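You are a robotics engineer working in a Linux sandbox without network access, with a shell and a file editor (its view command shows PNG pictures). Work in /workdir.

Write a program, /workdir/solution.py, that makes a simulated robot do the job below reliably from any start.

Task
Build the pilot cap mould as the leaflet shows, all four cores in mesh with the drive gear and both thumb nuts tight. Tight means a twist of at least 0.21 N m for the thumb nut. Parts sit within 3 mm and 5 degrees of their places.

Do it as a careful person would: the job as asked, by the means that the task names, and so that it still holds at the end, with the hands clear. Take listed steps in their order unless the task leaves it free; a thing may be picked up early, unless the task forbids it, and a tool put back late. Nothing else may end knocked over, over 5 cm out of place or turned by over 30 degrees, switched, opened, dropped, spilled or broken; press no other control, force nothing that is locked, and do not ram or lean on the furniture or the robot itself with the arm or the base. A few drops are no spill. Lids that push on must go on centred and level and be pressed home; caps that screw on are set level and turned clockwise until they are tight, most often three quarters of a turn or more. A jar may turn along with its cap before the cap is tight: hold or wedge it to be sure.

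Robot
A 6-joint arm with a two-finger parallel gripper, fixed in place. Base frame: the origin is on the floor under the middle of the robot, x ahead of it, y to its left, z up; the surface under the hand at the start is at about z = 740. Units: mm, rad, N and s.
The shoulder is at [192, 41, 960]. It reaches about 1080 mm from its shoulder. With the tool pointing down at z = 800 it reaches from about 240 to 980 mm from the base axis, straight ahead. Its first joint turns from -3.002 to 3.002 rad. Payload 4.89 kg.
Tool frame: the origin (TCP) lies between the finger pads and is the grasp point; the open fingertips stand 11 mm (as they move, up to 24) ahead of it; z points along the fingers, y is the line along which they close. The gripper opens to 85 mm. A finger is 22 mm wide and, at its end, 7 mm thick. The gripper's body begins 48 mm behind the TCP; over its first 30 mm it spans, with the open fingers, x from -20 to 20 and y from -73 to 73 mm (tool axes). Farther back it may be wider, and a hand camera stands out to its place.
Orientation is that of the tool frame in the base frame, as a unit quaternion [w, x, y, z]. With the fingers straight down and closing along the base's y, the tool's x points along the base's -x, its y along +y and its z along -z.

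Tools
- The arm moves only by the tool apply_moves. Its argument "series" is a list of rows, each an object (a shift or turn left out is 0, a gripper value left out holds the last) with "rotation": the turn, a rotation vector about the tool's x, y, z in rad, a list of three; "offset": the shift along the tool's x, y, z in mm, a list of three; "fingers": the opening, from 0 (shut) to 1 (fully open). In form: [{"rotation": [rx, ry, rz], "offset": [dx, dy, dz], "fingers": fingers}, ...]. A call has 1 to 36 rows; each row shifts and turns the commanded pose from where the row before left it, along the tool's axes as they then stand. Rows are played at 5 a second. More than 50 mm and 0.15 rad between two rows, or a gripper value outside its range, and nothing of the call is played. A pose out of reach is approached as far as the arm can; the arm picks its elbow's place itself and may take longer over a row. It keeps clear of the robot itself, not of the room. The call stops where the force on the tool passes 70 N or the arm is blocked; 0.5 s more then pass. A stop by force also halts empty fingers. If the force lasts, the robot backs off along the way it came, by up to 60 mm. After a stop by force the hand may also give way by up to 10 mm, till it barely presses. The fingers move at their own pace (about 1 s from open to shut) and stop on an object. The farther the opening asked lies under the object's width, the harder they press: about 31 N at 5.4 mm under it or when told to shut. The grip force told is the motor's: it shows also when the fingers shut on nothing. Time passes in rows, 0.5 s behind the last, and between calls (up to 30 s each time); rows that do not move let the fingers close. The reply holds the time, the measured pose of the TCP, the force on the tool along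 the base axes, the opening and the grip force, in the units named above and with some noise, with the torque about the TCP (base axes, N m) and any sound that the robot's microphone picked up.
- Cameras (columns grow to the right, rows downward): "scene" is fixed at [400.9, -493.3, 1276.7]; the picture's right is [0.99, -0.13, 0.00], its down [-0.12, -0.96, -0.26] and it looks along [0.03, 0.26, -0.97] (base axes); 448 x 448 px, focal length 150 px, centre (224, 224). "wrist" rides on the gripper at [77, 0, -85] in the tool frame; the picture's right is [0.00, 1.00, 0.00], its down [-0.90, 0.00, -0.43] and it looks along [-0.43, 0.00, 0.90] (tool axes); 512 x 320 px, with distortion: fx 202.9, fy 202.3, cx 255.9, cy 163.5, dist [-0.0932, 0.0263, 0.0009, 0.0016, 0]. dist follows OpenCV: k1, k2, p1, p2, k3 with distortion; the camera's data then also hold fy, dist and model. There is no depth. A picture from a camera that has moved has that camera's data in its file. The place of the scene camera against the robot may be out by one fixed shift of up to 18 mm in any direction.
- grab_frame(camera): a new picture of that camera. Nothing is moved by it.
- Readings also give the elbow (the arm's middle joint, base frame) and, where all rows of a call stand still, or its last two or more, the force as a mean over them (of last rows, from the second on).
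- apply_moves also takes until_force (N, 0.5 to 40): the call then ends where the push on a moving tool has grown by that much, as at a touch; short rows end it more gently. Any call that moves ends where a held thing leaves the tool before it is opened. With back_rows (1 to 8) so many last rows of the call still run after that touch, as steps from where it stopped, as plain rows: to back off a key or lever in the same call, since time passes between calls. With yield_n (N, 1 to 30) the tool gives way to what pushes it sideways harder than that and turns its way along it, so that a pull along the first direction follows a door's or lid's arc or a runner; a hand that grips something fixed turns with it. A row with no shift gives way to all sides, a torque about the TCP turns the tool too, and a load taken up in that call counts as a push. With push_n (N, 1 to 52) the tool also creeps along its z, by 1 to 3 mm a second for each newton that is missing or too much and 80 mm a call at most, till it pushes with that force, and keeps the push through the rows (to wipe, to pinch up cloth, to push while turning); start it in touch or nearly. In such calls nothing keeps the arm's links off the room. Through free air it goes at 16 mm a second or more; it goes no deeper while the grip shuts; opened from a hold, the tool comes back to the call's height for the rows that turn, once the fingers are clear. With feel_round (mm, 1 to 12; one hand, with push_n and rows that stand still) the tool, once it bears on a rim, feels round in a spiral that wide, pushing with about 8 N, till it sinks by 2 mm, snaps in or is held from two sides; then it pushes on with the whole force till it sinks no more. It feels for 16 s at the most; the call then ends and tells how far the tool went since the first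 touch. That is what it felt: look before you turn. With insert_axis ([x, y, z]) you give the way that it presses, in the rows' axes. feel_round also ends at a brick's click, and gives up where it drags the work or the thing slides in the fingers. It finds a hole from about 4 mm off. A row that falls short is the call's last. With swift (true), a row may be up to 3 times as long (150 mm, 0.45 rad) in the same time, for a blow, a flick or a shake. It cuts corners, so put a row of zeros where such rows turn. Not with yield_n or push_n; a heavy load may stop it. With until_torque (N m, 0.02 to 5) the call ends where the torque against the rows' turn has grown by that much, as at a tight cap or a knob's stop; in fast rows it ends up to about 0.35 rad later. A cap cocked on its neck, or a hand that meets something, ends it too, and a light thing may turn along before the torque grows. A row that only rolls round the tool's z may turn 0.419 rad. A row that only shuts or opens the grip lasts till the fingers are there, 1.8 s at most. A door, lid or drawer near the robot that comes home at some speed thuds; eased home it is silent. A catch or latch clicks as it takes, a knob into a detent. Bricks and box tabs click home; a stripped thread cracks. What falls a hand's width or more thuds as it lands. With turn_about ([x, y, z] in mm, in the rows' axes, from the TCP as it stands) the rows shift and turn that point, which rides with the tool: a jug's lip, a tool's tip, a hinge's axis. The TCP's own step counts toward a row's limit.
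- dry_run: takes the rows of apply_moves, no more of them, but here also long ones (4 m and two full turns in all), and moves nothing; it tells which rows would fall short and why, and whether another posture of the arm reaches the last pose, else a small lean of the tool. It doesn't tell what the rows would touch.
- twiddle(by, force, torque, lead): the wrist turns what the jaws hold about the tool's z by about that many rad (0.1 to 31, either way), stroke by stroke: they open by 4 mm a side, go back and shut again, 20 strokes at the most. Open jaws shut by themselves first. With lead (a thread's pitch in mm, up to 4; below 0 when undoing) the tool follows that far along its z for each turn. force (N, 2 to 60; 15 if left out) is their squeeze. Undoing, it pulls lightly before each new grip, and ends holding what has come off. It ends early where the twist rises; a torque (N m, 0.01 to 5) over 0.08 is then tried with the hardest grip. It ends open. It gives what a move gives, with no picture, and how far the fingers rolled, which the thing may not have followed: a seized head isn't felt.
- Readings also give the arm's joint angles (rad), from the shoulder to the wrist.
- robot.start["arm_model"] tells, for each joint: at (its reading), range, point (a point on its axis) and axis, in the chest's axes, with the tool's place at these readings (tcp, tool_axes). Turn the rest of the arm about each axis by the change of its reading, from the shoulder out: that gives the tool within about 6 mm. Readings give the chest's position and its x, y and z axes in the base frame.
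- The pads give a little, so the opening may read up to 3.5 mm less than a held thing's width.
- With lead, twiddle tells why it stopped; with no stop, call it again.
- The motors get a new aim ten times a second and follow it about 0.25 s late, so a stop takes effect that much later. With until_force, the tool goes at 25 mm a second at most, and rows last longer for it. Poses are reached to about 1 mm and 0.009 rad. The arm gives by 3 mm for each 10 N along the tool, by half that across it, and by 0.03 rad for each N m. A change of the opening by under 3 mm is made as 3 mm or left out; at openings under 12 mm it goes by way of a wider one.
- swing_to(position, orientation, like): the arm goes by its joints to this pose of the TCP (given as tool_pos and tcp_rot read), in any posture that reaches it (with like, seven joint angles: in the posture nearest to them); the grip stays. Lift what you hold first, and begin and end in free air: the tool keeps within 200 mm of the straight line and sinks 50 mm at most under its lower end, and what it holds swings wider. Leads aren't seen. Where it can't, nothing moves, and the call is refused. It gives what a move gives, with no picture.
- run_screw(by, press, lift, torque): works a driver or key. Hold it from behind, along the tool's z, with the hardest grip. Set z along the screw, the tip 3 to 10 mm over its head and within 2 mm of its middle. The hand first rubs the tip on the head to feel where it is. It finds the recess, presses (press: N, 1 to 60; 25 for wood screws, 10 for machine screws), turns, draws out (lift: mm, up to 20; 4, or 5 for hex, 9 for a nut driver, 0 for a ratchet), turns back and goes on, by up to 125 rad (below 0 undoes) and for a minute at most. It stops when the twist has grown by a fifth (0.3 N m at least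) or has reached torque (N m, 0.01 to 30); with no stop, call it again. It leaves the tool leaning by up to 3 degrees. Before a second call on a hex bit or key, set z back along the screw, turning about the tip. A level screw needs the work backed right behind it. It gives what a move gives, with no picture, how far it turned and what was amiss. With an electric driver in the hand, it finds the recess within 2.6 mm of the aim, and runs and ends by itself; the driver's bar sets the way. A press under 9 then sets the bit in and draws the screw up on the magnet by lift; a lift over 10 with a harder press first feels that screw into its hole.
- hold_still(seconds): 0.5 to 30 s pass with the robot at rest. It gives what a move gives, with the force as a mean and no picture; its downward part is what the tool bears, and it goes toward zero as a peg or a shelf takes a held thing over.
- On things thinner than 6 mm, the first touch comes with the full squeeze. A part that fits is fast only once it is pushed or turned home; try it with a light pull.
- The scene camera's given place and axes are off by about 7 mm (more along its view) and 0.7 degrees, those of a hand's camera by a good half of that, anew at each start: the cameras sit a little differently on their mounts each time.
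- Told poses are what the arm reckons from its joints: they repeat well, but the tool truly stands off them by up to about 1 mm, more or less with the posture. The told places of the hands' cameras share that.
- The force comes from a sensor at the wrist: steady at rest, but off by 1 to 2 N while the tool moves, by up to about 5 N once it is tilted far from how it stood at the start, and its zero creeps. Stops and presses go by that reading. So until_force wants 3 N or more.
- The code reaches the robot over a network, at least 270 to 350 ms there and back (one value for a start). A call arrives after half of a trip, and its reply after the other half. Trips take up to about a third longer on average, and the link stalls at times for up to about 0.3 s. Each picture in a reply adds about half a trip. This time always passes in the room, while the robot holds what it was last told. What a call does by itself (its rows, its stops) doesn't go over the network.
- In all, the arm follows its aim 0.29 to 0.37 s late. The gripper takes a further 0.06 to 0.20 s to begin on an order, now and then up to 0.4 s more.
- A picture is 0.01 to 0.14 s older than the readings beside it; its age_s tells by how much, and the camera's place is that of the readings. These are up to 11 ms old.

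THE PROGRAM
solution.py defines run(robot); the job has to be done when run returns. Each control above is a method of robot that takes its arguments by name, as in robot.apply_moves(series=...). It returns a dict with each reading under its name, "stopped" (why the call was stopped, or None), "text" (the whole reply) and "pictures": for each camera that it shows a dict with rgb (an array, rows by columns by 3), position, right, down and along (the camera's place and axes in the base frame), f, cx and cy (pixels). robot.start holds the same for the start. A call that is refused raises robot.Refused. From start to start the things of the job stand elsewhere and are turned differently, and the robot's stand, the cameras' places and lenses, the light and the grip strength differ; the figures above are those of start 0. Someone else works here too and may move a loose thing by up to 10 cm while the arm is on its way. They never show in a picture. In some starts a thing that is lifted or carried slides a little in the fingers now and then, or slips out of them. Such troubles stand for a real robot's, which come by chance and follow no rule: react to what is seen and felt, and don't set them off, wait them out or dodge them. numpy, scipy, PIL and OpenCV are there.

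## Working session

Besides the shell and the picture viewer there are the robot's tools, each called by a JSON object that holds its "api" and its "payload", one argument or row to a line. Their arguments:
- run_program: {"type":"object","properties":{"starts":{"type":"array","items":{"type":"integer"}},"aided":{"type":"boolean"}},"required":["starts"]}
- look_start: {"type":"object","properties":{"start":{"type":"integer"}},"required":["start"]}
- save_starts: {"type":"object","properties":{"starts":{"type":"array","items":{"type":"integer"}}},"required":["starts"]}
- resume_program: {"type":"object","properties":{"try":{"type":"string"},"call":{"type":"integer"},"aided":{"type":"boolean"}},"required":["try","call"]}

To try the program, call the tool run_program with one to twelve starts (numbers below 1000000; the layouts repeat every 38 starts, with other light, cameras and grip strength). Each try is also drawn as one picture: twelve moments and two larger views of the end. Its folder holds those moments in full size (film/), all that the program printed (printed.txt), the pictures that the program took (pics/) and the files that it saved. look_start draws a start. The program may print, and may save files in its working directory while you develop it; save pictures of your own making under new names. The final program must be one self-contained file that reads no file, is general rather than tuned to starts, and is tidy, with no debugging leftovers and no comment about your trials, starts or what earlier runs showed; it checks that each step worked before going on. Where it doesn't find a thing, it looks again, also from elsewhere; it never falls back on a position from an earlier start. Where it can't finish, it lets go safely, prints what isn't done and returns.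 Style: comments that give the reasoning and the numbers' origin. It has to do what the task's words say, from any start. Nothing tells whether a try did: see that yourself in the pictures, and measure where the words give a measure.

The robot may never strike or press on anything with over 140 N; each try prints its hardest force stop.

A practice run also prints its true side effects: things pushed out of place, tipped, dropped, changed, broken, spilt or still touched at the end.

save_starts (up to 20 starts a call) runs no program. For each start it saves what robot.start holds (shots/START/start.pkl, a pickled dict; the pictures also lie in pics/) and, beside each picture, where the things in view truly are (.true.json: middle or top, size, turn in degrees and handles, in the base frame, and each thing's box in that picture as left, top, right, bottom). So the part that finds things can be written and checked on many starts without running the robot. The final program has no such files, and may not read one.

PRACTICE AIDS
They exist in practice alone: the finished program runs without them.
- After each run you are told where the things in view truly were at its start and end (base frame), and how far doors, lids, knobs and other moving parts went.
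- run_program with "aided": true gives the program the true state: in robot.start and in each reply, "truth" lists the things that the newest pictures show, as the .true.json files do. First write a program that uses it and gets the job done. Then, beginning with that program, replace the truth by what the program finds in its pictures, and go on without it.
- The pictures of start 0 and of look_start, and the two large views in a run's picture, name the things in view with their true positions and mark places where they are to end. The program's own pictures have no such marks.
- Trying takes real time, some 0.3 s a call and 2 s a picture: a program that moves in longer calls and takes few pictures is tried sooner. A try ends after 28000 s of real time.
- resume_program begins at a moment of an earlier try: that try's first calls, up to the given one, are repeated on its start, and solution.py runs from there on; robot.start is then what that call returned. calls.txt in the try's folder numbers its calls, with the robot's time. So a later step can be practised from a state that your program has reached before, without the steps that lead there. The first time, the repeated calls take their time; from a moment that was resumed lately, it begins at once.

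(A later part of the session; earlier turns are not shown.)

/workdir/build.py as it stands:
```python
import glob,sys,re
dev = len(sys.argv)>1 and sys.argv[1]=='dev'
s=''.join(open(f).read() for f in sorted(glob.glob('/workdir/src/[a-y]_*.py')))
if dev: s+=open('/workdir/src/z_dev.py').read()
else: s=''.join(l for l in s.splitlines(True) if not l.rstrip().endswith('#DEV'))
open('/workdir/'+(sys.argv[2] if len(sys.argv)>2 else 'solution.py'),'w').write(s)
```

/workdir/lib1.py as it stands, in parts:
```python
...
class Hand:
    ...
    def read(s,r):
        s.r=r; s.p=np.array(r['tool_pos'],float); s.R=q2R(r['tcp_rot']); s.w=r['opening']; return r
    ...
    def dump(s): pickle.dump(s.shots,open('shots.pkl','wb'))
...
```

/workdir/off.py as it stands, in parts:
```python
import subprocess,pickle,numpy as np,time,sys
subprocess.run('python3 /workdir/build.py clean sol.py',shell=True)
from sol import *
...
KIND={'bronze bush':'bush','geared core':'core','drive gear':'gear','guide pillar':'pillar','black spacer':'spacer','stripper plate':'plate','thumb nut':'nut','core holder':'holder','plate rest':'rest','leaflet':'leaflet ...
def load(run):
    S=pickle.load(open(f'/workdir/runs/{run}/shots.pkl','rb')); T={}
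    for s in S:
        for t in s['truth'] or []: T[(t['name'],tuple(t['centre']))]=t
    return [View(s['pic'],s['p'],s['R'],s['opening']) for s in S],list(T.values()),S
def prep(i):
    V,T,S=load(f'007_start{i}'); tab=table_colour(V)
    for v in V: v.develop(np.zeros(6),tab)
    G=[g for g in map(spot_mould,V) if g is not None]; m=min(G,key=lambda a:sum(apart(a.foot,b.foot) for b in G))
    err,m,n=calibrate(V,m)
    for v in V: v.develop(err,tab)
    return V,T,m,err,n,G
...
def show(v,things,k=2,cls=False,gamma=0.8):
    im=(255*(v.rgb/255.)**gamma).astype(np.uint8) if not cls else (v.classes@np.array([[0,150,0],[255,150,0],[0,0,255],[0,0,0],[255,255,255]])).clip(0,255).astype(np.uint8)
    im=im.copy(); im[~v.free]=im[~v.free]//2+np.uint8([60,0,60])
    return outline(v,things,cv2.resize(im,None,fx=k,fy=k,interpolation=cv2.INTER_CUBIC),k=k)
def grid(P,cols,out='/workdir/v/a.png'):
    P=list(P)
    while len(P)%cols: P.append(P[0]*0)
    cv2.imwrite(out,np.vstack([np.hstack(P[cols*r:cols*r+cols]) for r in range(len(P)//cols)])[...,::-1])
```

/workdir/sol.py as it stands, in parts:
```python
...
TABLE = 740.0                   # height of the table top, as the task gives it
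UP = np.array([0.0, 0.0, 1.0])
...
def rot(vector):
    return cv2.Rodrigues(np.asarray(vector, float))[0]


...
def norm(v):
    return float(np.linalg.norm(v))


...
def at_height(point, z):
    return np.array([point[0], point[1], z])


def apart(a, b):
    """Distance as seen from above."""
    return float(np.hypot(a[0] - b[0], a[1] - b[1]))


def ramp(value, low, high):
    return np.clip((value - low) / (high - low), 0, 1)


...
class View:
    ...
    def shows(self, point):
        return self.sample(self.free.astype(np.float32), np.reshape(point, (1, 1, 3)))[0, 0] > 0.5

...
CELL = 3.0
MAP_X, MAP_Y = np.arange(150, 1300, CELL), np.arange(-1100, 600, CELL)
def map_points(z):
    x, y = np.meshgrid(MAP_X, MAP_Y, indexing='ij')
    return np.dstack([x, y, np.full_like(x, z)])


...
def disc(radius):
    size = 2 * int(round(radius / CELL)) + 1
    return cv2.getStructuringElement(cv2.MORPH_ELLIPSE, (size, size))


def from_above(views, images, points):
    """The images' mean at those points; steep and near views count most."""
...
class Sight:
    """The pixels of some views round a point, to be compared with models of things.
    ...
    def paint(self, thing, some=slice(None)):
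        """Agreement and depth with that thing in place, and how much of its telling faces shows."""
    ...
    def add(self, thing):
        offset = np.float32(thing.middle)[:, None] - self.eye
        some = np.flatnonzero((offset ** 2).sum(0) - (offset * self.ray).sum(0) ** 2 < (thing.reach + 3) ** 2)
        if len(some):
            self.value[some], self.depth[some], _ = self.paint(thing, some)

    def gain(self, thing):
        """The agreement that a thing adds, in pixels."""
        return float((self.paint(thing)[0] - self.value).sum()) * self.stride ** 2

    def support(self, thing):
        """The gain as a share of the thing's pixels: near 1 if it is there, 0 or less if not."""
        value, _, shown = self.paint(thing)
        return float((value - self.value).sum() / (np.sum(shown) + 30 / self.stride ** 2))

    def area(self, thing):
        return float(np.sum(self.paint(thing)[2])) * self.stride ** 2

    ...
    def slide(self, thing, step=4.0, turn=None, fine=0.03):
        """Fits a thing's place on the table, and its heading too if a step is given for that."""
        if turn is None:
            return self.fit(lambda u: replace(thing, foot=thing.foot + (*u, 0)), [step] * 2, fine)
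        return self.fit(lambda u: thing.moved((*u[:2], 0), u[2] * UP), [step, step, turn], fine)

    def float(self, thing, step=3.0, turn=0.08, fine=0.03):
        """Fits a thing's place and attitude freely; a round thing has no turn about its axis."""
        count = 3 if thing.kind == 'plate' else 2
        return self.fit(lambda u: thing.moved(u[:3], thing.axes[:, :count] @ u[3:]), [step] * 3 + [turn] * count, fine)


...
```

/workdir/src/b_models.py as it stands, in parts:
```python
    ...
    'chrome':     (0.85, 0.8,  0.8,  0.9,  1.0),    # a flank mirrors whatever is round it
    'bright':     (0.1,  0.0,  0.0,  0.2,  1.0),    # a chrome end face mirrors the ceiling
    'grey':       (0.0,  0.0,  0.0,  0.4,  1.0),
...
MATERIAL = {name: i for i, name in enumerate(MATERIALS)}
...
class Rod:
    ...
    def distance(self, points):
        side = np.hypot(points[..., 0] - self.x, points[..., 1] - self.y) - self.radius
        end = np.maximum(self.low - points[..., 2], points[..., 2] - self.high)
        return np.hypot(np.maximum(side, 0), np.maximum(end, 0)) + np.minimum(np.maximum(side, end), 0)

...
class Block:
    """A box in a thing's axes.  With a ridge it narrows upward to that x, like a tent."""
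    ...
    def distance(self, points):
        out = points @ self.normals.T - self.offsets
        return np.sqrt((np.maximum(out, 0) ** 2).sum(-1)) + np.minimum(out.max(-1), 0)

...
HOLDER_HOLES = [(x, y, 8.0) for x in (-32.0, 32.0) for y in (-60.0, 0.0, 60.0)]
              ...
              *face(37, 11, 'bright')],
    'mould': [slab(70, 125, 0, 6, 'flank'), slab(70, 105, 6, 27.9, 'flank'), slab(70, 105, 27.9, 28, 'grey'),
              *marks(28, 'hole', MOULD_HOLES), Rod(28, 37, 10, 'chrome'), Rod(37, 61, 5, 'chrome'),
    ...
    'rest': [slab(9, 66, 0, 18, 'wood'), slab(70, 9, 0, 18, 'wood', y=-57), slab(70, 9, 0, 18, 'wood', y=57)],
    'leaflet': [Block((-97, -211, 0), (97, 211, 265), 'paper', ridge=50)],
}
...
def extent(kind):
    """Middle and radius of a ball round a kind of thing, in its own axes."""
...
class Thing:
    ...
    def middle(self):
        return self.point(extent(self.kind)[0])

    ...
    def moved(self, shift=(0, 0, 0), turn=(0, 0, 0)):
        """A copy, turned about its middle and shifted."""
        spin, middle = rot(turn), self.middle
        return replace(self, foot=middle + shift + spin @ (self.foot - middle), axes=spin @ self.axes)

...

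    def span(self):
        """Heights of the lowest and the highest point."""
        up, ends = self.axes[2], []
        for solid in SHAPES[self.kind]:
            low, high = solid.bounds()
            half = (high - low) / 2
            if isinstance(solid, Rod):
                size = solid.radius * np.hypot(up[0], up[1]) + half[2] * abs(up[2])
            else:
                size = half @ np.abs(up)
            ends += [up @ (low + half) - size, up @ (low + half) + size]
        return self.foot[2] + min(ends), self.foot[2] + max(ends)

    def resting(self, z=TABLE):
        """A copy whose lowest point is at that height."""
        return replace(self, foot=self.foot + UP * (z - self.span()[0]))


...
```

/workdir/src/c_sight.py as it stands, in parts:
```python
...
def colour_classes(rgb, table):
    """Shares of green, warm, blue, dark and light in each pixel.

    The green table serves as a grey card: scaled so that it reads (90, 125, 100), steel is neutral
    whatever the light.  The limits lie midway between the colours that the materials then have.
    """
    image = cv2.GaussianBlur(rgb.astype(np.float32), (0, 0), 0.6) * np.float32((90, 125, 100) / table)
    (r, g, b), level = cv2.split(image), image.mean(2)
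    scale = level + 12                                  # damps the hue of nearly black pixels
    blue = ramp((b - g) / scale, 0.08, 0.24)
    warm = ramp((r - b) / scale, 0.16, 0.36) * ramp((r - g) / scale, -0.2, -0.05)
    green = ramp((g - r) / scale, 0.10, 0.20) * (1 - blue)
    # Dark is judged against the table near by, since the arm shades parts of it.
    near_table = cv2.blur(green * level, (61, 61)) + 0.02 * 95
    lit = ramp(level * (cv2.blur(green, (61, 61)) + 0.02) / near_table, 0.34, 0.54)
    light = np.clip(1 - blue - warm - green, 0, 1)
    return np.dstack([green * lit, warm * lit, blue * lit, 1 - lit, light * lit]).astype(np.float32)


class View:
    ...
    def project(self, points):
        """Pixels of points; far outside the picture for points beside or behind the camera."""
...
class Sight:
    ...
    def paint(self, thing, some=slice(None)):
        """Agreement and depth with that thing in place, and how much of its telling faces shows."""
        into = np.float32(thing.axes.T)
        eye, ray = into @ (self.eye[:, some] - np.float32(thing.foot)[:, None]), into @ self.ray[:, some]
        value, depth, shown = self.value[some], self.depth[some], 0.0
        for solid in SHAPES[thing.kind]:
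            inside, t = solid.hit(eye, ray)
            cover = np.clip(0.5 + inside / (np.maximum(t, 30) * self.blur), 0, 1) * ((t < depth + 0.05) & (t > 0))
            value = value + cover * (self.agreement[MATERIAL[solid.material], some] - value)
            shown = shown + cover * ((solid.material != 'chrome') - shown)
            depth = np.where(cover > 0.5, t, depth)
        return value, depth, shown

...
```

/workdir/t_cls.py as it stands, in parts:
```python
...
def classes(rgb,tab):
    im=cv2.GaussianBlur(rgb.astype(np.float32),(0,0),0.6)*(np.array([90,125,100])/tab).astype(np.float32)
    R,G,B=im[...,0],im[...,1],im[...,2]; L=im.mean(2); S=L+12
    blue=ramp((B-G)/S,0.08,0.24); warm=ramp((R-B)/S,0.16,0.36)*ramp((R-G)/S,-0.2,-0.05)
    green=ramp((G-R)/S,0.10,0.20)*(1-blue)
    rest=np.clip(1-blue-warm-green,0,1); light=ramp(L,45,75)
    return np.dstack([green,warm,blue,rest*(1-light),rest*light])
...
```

View /workdir/v/a.png

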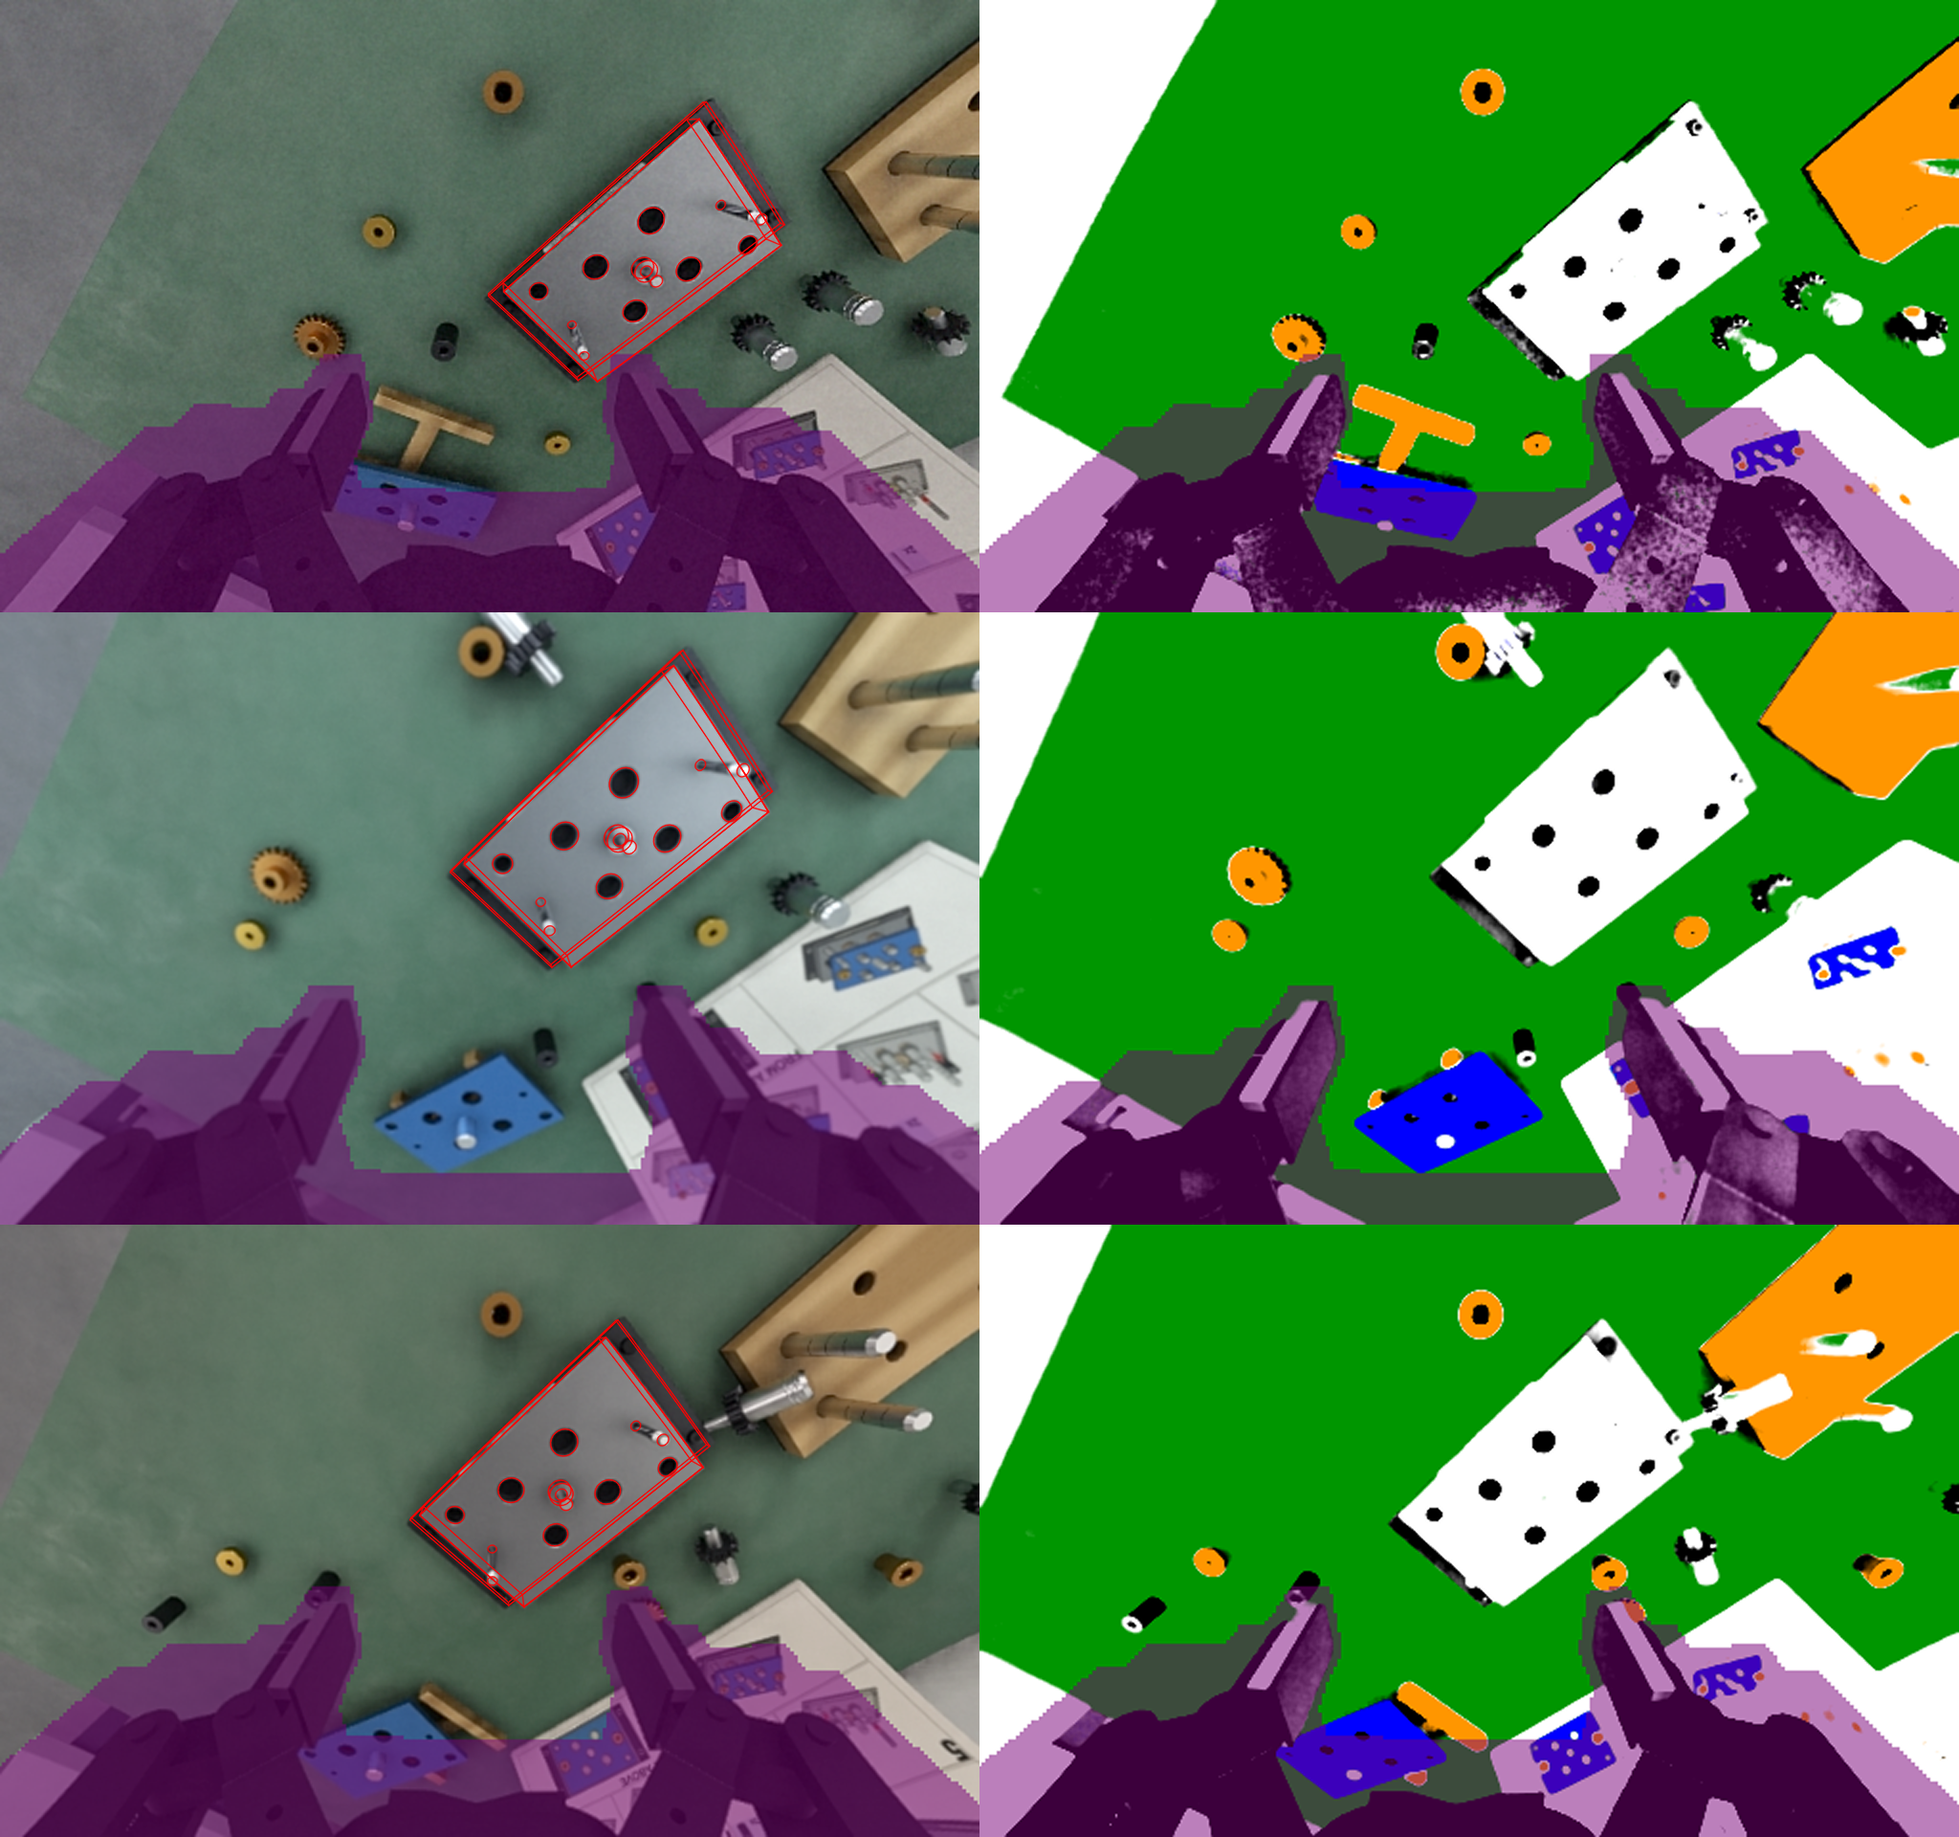

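```bash
cd /workdir && sed -i "s/slab(70, 125, 0, 6, 'flank')/slab(70, 130, 0, 6, 'flank')/" src/b_models.py && cat > src/d_scene.py <<'EOF'


# ---------------------------------------------------------------- what is on the table

PARTS = {'bush': 4, 'gear': 1, 'core': 4, 'pillar': 2, 'spacer': 2, 'plate': 1, 'nut': 2}
# The tilts at which each part can lie on a flat top, from its sizes.  A core rests on its teeth
# and its top end, a bush on its flange and its foot, the gear on its teeth and its hub.
LYING = {'bush': (1.37, np.pi), 'gear': (2.39, np.pi), 'core': (1.75,), 'pillar': (np.pi / 2,),
         'spacer': (np.pi / 2,), 'nut': ()}
PRESENT = 0.3                   # least support of a thing that is really there


def biggest(mask):
    count, labels, stats, _ = cv2.connectedComponentsWithStats(np.uint8(mask))
    return labels == 1 + np.argmax(stats[1:, cv2.CC_STAT_AREA]) if count > 1 else np.zeros(mask.shape, bool)


def footprint(kind, chart, yaws):
    """The place and heading at which a kind's footprint covers most of a chart's values."""
    half = int(extent(kind)[1] / CELL) + 1
    x, y = np.mgrid[-half:half + 1, -half:half + 1] * CELL
    best, found = -np.inf, None
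    for yaw in yaws:
        thing = Thing(kind, np.zeros(3), rot(yaw * UP), kind != 'plate')
        stamp = thing.distance(np.dstack([x, y, np.full_like(x, 3)])) < 0
        score = cv2.filter2D(np.float32(chart), -1, np.float32(stamp), borderType=cv2.BORDER_CONSTANT)
        row, column = np.unravel_index(np.argmax(score), score.shape)
        if score[row, column] > best:
            best, found = score[row, column], replace(thing, foot=np.array([MAP_X[row], MAP_Y[column], TABLE]))
    return found


class Scene:
    """The things as last seen."""

    def __init__(self, mould):
        self.mould, self.things = mould, [mould]
        self.table = np.zeros((len(MAP_X), len(MAP_Y)), bool)

    def loose(self, kind=None):
        return [t for t in self.things if not t.fixed and kind in (None, t.kind)]

    def first(self, kind):
        return next((t for t in self.things if t.kind == kind), None)

    def others(self, *left_out):
        return [t for t in self.things if t not in left_out]

    def sight(self, views, thing, margin, budget=9000):
        """What the views show round a thing, with all the other things in place."""
        return Sight(views, thing.middle, thing.reach + margin, self.others(thing), self.table, budget)

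    def survey(self, views):
        """Finds everything anew, from views that cover the table."""
        self.things = [t for t in self.things if t.fixed and t.kind not in ('holder', 'rest', 'leaflet')]
        shares, _ = from_above(views, [view.classes[..., :3] for view in views], map_points(TABLE))
        green = biggest(cv2.morphologyEx(np.uint8(shares[..., 0] > 0.6), cv2.MORPH_OPEN, disc(15)))
        outline = cv2.convexHull(cv2.findNonZero(np.uint8(green)))
        self.table = cv2.fillConvexPoly(np.zeros(green.shape, np.uint8), outline, 1) > 0
        self.find_large(views)
        self.find_parts(views, self.table)

    def find_large(self, views):
        """The leaflet, the holder, the plate and its rest, each from its colour seen from above."""
        half_turn = np.arange(0, np.pi, 0.1)
        for kind, height, yaws in (('leaflet', 3, np.arange(-0.8, 0.81, 0.1)), ('holder', 25, half_turn),
                                   ('plate', 22, half_turn), ('rest', 16, half_turn)):
            if self.first(kind) is not None:
                continue
            points = map_points(TABLE + height)
            shares, _ = from_above(views, [view.classes[..., :3] for view in views], points)
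            green, warm, blue = np.moveaxis(shares, 2, 0)
            chart = {'leaflet': 0.8 - 3 * green - 2 * np.maximum(warm, blue), 'plate': blue - green}.get(kind, warm - green)
            taken = np.any([t.distance(points) < 6 for t in self.things], axis=0)
            thing = footprint(kind, np.where(self.table & ~taken, chart, 0), yaws)
            if kind == 'plate':
                thing = thing.resting(TABLE + 13)
            for step, margin in ((12, 60), (3, 15)):
                sight = self.sight(views, thing, margin, 16000)
                thing = (sight.float(thing, step, step / 120, 0.1) if kind == 'plate'
                         else sight.slide(thing, step, step / 120, 0.1))
            log('large', kind, thing.foot.round(), round(sight.support(thing), 2))  #DEV
            if sight.support(thing) > PRESENT:
                self.things.append(thing)

    def floor_under(self, point):
        """Height of the table, or of the flat thing on it, under a point."""
        heights = np.arange(TABLE + 90, TABLE, -1.0)
        column = np.c_[np.tile(point[:2], (len(heights), 1)), heights]
        inside = np.any([t.distance(column) <= 0.01 for t in self.things if t.fixed or t.kind == 'plate'], axis=0)
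        return heights[np.argmax(inside)] if inside.any() else TABLE

    def surprises(self, views, region):
        """Points where the views agree that there is something that no known thing accounts for."""
        rows, columns = np.nonzero(region)
        window = np.s_[rows.min():rows.max() + 1, columns.min():columns.max() + 1]
        images = []
        for view in views:
            sight = Sight([view], view.eye + view.axes[2], 2, self.things, self.table, 42000)
            image = np.zeros(sight.chosen[0].shape + (2,), np.float32)
            image[sight.chosen[0]] = np.c_[ramp(sight.value, 0.75, 0.35), sight.eye[2] + sight.ray[2] * sight.depth]
            images.append(cv2.resize(image, view.rgb.shape[1::-1], interpolation=cv2.INTER_NEAREST))
        found = []
        for z in TABLE + np.array([12, 30, 48, 80, 106]):      # flanges, teeth, and the tops of cores and pillars
            layers = [np.dstack([image[..., 0], np.ones_like(image[..., 0])]) * (image[..., 1:] < z) for image in images]
            shares, _ = from_above(views, layers, map_points(z)[window])
            shares = cv2.filter2D(np.float32(shares), -1, np.float32(disc(9) / disc(9).sum()))
            chart = shares[..., 0] / (shares[..., 1] + 0.1) * region[window]
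            for row, column in zip(*np.nonzero((chart > 0.3) & (chart == cv2.dilate(chart, disc(15))))):
                found.append((chart[row, column], map_points(z)[window][row, column]))
        return [point for _, point in sorted(found, key=lambda f: -f[0])]

    def explain(self, views, point):
        """The part that best accounts for what the views show at a point, if any does."""
        near = sorted((v for v in views if v.shows(point)), key=lambda v: norm(v.eye - point))[:5]
        if not near:
            return None
        spot = Sight(near, point, 7, self.things, self.table)
        if np.mean(spot.value < 0.55) < 0.25:           # a part found meanwhile accounts for it
            return None
        floor = self.floor_under(point)
        sight = Sight(near, at_height(point, (floor + point[2]) / 2 + 15), 85, self.things, self.table, 7000)
        guesses = [Thing(kind, at_height(point, floor)) for kind in LYING if kind != 'pillar']
        holder = self.first('holder')
        if holder is not None:
            guesses += [Thing(kind, holder.point((x, y, 6))) for x, y, _ in HOLDER_HOLES for kind in ('pillar', 'core')
                        if apart(holder.point((x, y, 6)), point) < 25]
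        fits = [sight.slide(thing, 6, fine=0.1) for thing in guesses]
        best = max(fits, key=sight.gain)
        if sight.support(best) < 0.6 or self.leftover(sight, best) > 0.25:
            for kind, tilts in LYING.items():
                tilts += (0.45, 0.9) if kind == 'core' else ()      # a core may lean on something
                for tilt in tilts:
                    lying = [Thing(kind, np.zeros(3), rot(yaw * UP) @ rot((0, tilt, 0)))
                             for yaw in (np.arange(12) * np.pi / 6 if tilt < 3 else [0])]
                    lying = [t.moved(at_height(point - t.middle, 0) + shift * at_height(t.axis, 0)).resting(floor)
                             for t in lying for shift in ((-20, 0, 20) if t.reach > 35 else (0,))]
                    fits.append(sight.slide(max(lying, key=sight.gain), 6, 0.2, 0.1))
            best = max(fits, key=lambda t: sight.gain(t) * (1 if t.tilt < 0.01 else 0.9))
        log('explain', point.round(), best.kind, best.foot.round(), round(best.tilt, 2), len(fits), round(sight.support(best), 2), round(sight.area(best)), round(self.leftover(sight, best), 2))  #DEV
        return best if sight.support(best) > PRESENT else None

    @staticmethod
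    def leftover(sight, thing):
        """How much stays unaccounted for close round a thing, as a share of its own pixels."""
        value, _, shown = sight.paint(thing)
        offset = np.float32(thing.middle)[:, None] - sight.eye
        close = (offset ** 2).sum(0) - (offset * sight.ray).sum(0) ** 2 < (thing.reach + 12) ** 2
        return float(np.sum(close & (value < 0.4)) / (np.sum(shown) + 1))

    def find_parts(self, views, region):
        for point in self.surprises(views, region):
            thing = self.explain(views, point)
            if thing is not None:
                self.things.append(thing)
EOF
cat > t2.py <<'EOF'
from off import *
import pickle,os
def cmp(sc,T):
    out=[];used=set()
    for t in T:
        k=KIND[t['name']]; c=np.array(t['centre']); L=[x for x in sc.things if x.kind==k and x not in used]
        b=min(L,key=lambda x:norm(x.middle-c)) if L else None
        if b is None or norm(b.middle-c)>30: out.append('MISS %s %s t%d'%(k,c.astype(int),t['tilt'])); continue
        used.add(b); e=b.middle-c
        if norm(e)>2.5 or abs(np.degrees(b.tilt)-t['tilt'])>3: out.append('off %s %s t%.0f/%d'%(k,np.round(e,1),np.degrees(b.tilt),t['tilt']))
    out+=['EXTRA %s %s t%.0f'%(x.kind,x.middle.round(),np.degrees(x.tilt)) for x in sc.things if x not in used and not x.fixed]
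    return out
if __name__=='__main__':
  for i in map(int,sys.argv[1:]):
    V,T,m,err,n,G=prep(i); t=time.time(); sc=Scene(m); sc.survey(V); print(i,round(time.time()-t,1),'s',cmp(sc,T),flush=True)
    pickle.dump(sc,open(f'/tmp/sc{i}.pkl','wb'))
    grid([show(V[j],sc.things,k=2) for j in (2,7,9,12,14,16)],2,f'/workdir/v/s{i}.png')
EOF
cat > off.py.new <<'EOF'
EOF
rm off.py.new
cat > src/z_dev.py <<'EOF'


import pickle as _pickle, sys as _sys, time as _time
_LOG = open('log.txt', 'w') if __name__ != 'sol' else _sys.stdout
VERBOSE = [True]
def log(*a):
    if VERBOSE[0]:
        print(*a, file=_LOG, flush=True)
EOF
sed -i 's/build.py clean sol.py/build.py dev sol.py/' off.py
python3 t2.py 31
```

```text
large leaflet [ 925. -487.  740.] 0.69
large holder [ 630. -130.  740.] 0.94
large plate [ 685. -804.  762.] 0.92
large rest [ 723. -742.  740.] 0.94
explain [ 678. -404.  770.] bush [ 681. -406.  740.] 0.0 5 0.72 1891 0.09
explain [ 723. -326.  770.] core [ 691. -322.  766.] 1.75 14 1.48 1338 0.23
explain [ 432. -344.  752.] bush [ 430. -342.  740.] 0.0 5 0.74 2050 0.09
explain [ 741. -422.  752.] gear [ 752. -434.  740.] 0.0 5 0.79 3213 0.06
explain [510. -98. 770.] bush [508. -94. 740.] 0.0 5 0.73 1842 0.07
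explain [ 393. -692.  752.] nut [ 393. -693.  740.] 0.0 5 0.7 1303 0.08
explain [ 882. -191.  770.] bush [ 889. -194.  740.] 0.0 5 0.73 1002 0.13
explain [ 531. -842.  752.] nut [ 533. -847.  740.] 0.0 5 0.67 828 0.11
explain [ 375. -806.  752.] spacer [ 373. -806.  740.] 0.0 14 0.42 1487 0.05
explain [ 483. -644.  752.] spacer [ 482. -642.  740.] 0.0 14 0.36 1470 0.09
explain [ 849. -107.  820.] core [ 848. -107.  740.] 0.0 5 0.7 1136 0.03
explain [540.  49. 820.] core [538.  47. 740.] 0.0 5 0.77 2096 0.02
explain [ 696. -704.  752.] pillar [ 652. -699.  748.] 1.57 14 10.54 8 38.67
explain [ 621. -245.  752.] core [ 618. -273.  745.] 0.9 14 1.49 1512 0.48
explain [ 978. -275.  846.] core [ 958. -311.  745.] 0.9 14 0.42 11 28.05
explain [ 990. -275.  820.] core [ 986. -273.  766.] 1.75 14 0.08 0 116.0
explain [ 663. -188.  846.] pillar [ 662. -188.  746.] 0.0 16 0.86 600 1.95
explain [ 600. -191.  846.] pillar [ 599. -191.  746.] 0.0 16 0.51 690 1.13
explain [ 768. -776.  752.] pillar [ 751. -722.  748.] 1.57 14 1.46 7 31.22
explain [ 795. -689.  752.] pillar [ 739. -706.  748.] 1.57 14 1.79 12 18.93
explain [ 753. -797.  770.] pillar [ 757. -826.  766.] 1.57 14 0.39 10 15.8
explain [ 666. -755.  788.] gear [ 799. -962.  771.] 0.0 14 0.0 0 0.0
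31 11.5 s ['off bush [ 2.6 -0.6  0.1] t0/0', 'off core [ 1.5 -3.4 -2. ] t52/49', 'off plate [0.6 1.2 4.7] t1/0', 'off nut [ 0.5 -2.9  0.1] t0/0', 'off nut [ 1.9 -5.5  0.1] t0/0', 'EXTRA pillar [ 701. -708.  748.] t90', 'EXTRA core [ 986. -296.  770.] t52', 'EXTRA pillar [ 768. -770.  748.] t90', 'EXTRA pillar [ 787. -693.  748.] t90', 'EXTRA pillar [ 756. -776.  766.] t90']
```

View /workdir/v/s31.png

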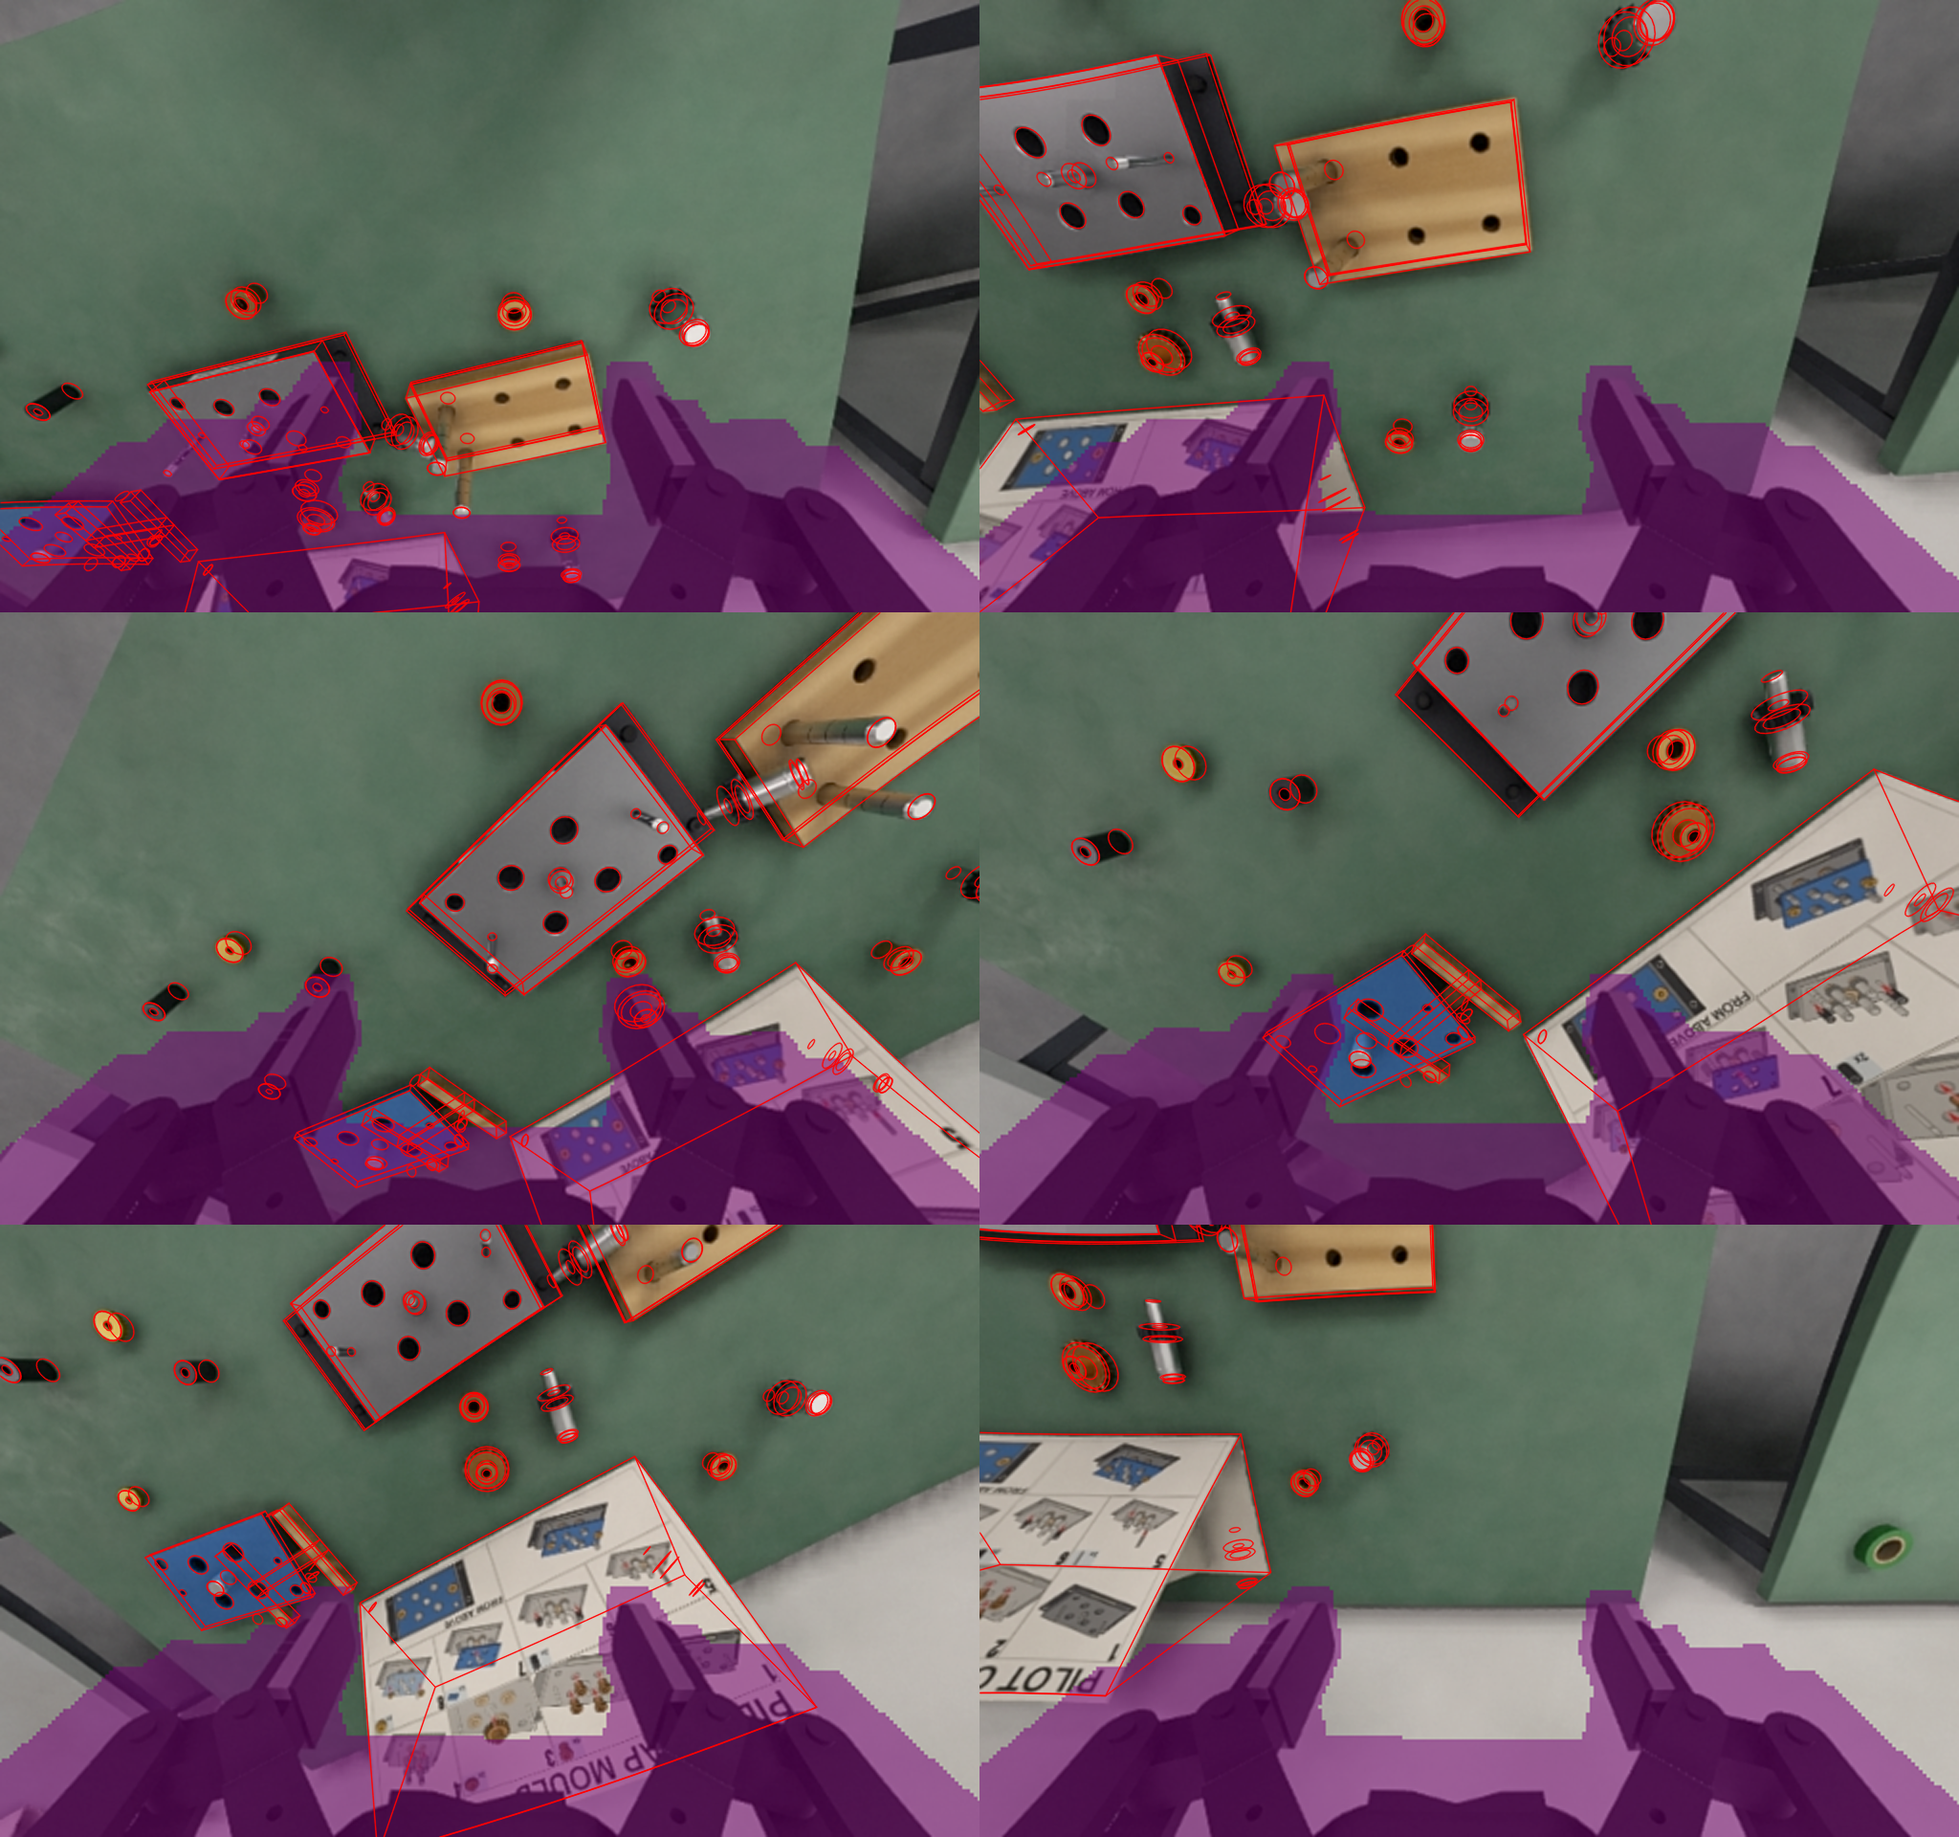

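```bash
cd /workdir && python3 - <<'EOF'
s=open('src/b_models.py').read()
s=s.replace("""    'bright':     (0.1,""","""    'steel':      (0.4,  0.3,  0.3,  0.7,  1.0),    # the same flank when the part lies
    'bright':     (0.1,""")
s=s.replace("Block((-97, -211, 0), (97, 211, 265), 'paper', ridge=50)","Block((-97, -211, 0), (102, 211, 267), 'paper', ridge=50)")
s=s.replace('''    def span(self):''','''    def spine(self, count=5):
        return self.foot + np.linspace(0.1, 0.9, count)[:, None] * self.axis * 2 * extent(self.kind)[0][2]

    def span(self):''')
open('src/b_models.py','w').write(s)
s=open('src/c_sight.py').read()
s=s.replace("0.34, 0.54)","0.38, 0.60)")
s=s.replace('''            value = value + cover * (self.agreement[MATERIAL[solid.material], some] - value)
            shown = shown + cover * ((solid.material != 'chrome') - shown)
''','''            material = 'steel' if solid.material == 'chrome' and lying else solid.material
            value = value + cover * (self.agreement[MATERIAL[material], some] - value)
            shown = shown + cover * ((0.15 if material == 'chrome' else 1) - shown)
''')
s=s.replace("value, depth, shown = self.value[some], self.depth[some], 0.0","value, depth, shown, lying = self.value[some], self.depth[some], 0.0, thing.tilt > 0.6")
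open('src/c_sight.py','w').write(s)
s=open('src/d_scene.py').read()
s=s.replace('''        if not near:
            return None
''','''        if not near or min(t.distance(point) for t in self.things) < 2:
            return None
''')
s=s.replace('''        fits = [sight.slide(thing, 6, fine=0.1) for thing in guesses]
        best = max(fits, key=sight.gain)
''','''        def merit(thing):
            return sight.gain(thing) * (1 if thing.tilt < 0.01 else 0.9) if self.has_room(thing) else -1e6

        fits = [sight.slide(thing, 6, fine=0.1) for thing in guesses]
        best = max(fits, key=merit)
''')
s=s.replace("best = max(fits, key=lambda t: sight.gain(t) * (1 if t.tilt < 0.01 else 0.9))","best = max(fits, key=merit)")
s=s.replace("if sight.support(best) < 0.6 or self.leftover(sight, best) > 0.25:","if sight.support(best) < 0.5 or self.leftover(sight, best) > 0.15:")
s=s.replace("        return best if sight.support(best) > PRESENT else None\n",'''        return best if self.has_room(best) and sight.support(best) > PRESENT else None

    def has_room(self, thing):
        """Whether a part could be there at all.  Its foot may stand in a hole."""
        spine = thing.spine()[2 if thing.tilt < 0.2 else 0:]
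        return all(other.distance(spine).min() > (1 if other.fixed else 4) for other in self.others(thing))
''')
open('src/d_scene.py','w').write(s)
EOF
(python3 t2.py 1 2 9 13 14 17 > /tmp/a.txt &  python3 t2.py 19 21 23 29 31 37 > /tmp/b.txt; wait); cat /tmp/a.txt /tmp/b.txt | grep -v "^explain\|^large" | sed 's/off [a-z]* \[[^]]*\] t0\/0//g; s/'"''"', //g'; cat /tmp/a.txt /tmp/b.txt | grep "^large" | awk '{print $2,$NF}' | sort | awk '{a[$1]=a[$1]" "$2} END{for(k in a)print k,a[k]}'
```

```text
1 16.6 s ['off plate [ 0.6 -0.6  2.4] t1/1', '']
2 11.0 s ['off core [ 2.8  0.6 -3. ] t0/8']
9 15.2 s ['off core [5.2 0.9 0.4] t100/100', 'off plate [1.9 0.9 3. ] t7/7', 'EXTRA nut [ 722. -669.  748.] t0']
13 13.7 s ['off nut [-0.2 -1.6 -0.9] t0/7', '']
14 15.0 s ['off core [ 3.1 -1.3 -0.6] t100/101', 'MISS pillar [ 689 -137  796] t0', 'off plate [ 1.  -2.1  0.9] t11/11', '']
17 15.8 s ['MISS pillar [ 695 -110  796] t0', 'MISS nut [ 648 -676  748] t0', 'EXTRA bush [ 760. -616.  754.] t78']
19 12.3 s ['EXTRA spacer [ 955. -617.  752.] t90']
21 15.7 s ['off core [-1.3 -0.1 -3. ] t0/7', 'MISS bush [ 396 -337  754] t0', 'MISS core [ 408 -311  759] t101', 'off plate [-0.3  1.8  1.9] t1/0', 'MISS rest [ 721 -684  749] t0', 'EXTRA gear [ 398. -324.  753.] t180', 'EXTRA nut [ 656. -735.  748.] t0', 'EXTRA nut [ 671. -619.  748.] t0']
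23 18.0 s ['MISS spacer [ 497 -453  759] t0', 'MISS spacer [ 798 -430  759] t0', '']
29 17.7 s ['off core [ 2.8 -0.5 -0.6] t100/101', 'off core [2.3 1.1 0.4] t100/100', 'off plate [1.5 0.7 1.9] t10/10']
31 15.2 s ['off core [ 1.8 -3.2 -2. ] t52/49', 'off plate [0.7 1.2 4.6] t1/0', 'EXTRA spacer [ 685. -705.  752.] t90', 'EXTRA spacer [ 744. -722.  752.] t90']
37 13.1 s ['off plate [0.9 0.5 2.6] t9/9', '']
rest  0.0 0.49 0.86 0.87 0.87 0.88 0.89 0.89 0.9 0.92 0.92 0.93
plate  0.88 0.88 0.89 0.89 0.89 0.89 0.9 0.9 0.9 0.91 0.91 0.91
leaflet  0.67 0.69 0.7 0.7 0.71 0.71 0.71 0.74 0.76 0.78 0.8 0.81
holder  0.9 0.92 0.93 0.93 0.94 0.94 0.94 0.95 0.95 0.95 0.95 0.95
```

```bash
cd /workdir && awk '/^14 /{exit} /^13 /{f=1} f' /tmp/a.txt | grep -v "bush\|nut" | cut -c1-150; awk '/^23 /{exit} /^21 /{f=1} f' /tmp/b.txt | grep  "spacer" | cut -c1-150; cat > t3.py <<'EOF'
from off import *
VERBOSE[0]=False
def crops(i,pts,n=3,r=45,k=3):
    V,T,m,err,_,G=prep(i); sc=pickle.load(open(f'/tmp/sc{i}.pkl','rb')); P=[]
    for p in pts:
        p=np.array(p,float)
        for v in sorted((v for v in V if v.shows(p)),key=lambda v:norm(v.eye-p))[:n]:
            u=(v.project(p)*k).astype(int)
            for cls in (0,1):
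                im=np.pad(show(v,sc.things if not cls else [],k=k,cls=cls),((r*k,r*k),(r*k,r*k),(0,0))); P.append(im[u[1]:u[1]+2*r*k,u[0]:u[0]+2*r*k])
        while len(P)%(2*n): P.append(P[0]*0)
    return P
if __name__=='__main__':
    grid(crops(14,[(689,-137,830)])+crops(23,[(497,-453,759)])+crops(21,[(400,-325,759),(660,-735,750)])+crops(31,[(720,-710,750)])+crops(19,[(955,-617,750)]),6)
EOF
python3 t3.py
```

```text
large leaflet [ 968. -455.  740.] 0.67
large holder [718. -75. 740.] 0.94
large plate [ 680. -746.  756.] 0.91
large rest [ 629. -676.  740.] 0.89
explain [ 459. -620.  770.] gear [ 457. -636.  740.] 0.0 5 0.8 3319 0.07
explain [ 891. -155.  770.] core [ 862. -162.  766.] 1.75 14 0.61 1714 0.07
explain [ 549. -536.  770.] spacer [ 547. -537.  740.] 0.0 14 0.39 1354 0.11
explain [ 747. -308.  820.] core [ 746. -309.  740.] 0.0 14 0.83 1779 0.28
explain [ 747. -440.  752.] spacer [ 744. -442.  740.] 0.0 14 0.38 1499 0.07
explain [ 756. -233.  820.] core [ 756. -234.  740.] 0.0 5 0.68 1472 0.02
explain [525. -14. 820.] core [527. -15. 740.] 0.0 5 0.71 2253 0.03
explain [ 753. -131.  846.] pillar [ 754. -133.  746.] 0.0 16 0.54 563 1.51
explain [ 690. -137.  846.] pillar [ 691. -137.  746.] 0.0 16 0.3 678 0.85
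explain [ 771. -710.  752.] core [ 882. -847.  765.] 0.0 14 0.0 0 0.0
explain [ 693. -137.  820.] pillar [ 691. -137.  746.] 0.0 16 0.3 678 0.85
explain [ 618. -689.  788.] spacer [ 621. -698.  740.] 0.0 14 -0.42 996 1.02
explain [ 612. -674.  820.] spacer [ 624. -688.  740.] 0.0 14 -0.46 978 1.09
explain [ 498. -452.  752.] spacer [ 497. -454.  740.] 0.0 14 0.28 1459 0.15
explain [ 498. -452.  770.] spacer [ 497. -454.  740.] 0.0 14 0.28 1459 0.15
explain [ 798. -431.  752.] spacer [ 799. -430.  740.] 0.0 14 0.26 1140 0.2
explain [ 798. -431.  770.] spacer [ 799. -430.  740.] 0.0 14 0.26 1140 0.2
explain [ 498. -449.  788.] spacer [ 497. -453.  740.] 0.0 14 0.29 1517 0.13
explain [ 795. -428.  788.] spacer [ 799. -430.  740.] 0.0 14 0.26 1139 0.2
explain [ 816. -770.  752.] spacer [ 784. -756.  752.] 1.57 14 0.05 8 15.72
explain [ 804. -755.  770.] spacer [ 796. -756.  752.] 1.57 14 0.06 12 10.93
explain [ 762. -443.  820.] spacer [ 799. -430.  740.] 0.0 14 0.26 1140 0.18
```

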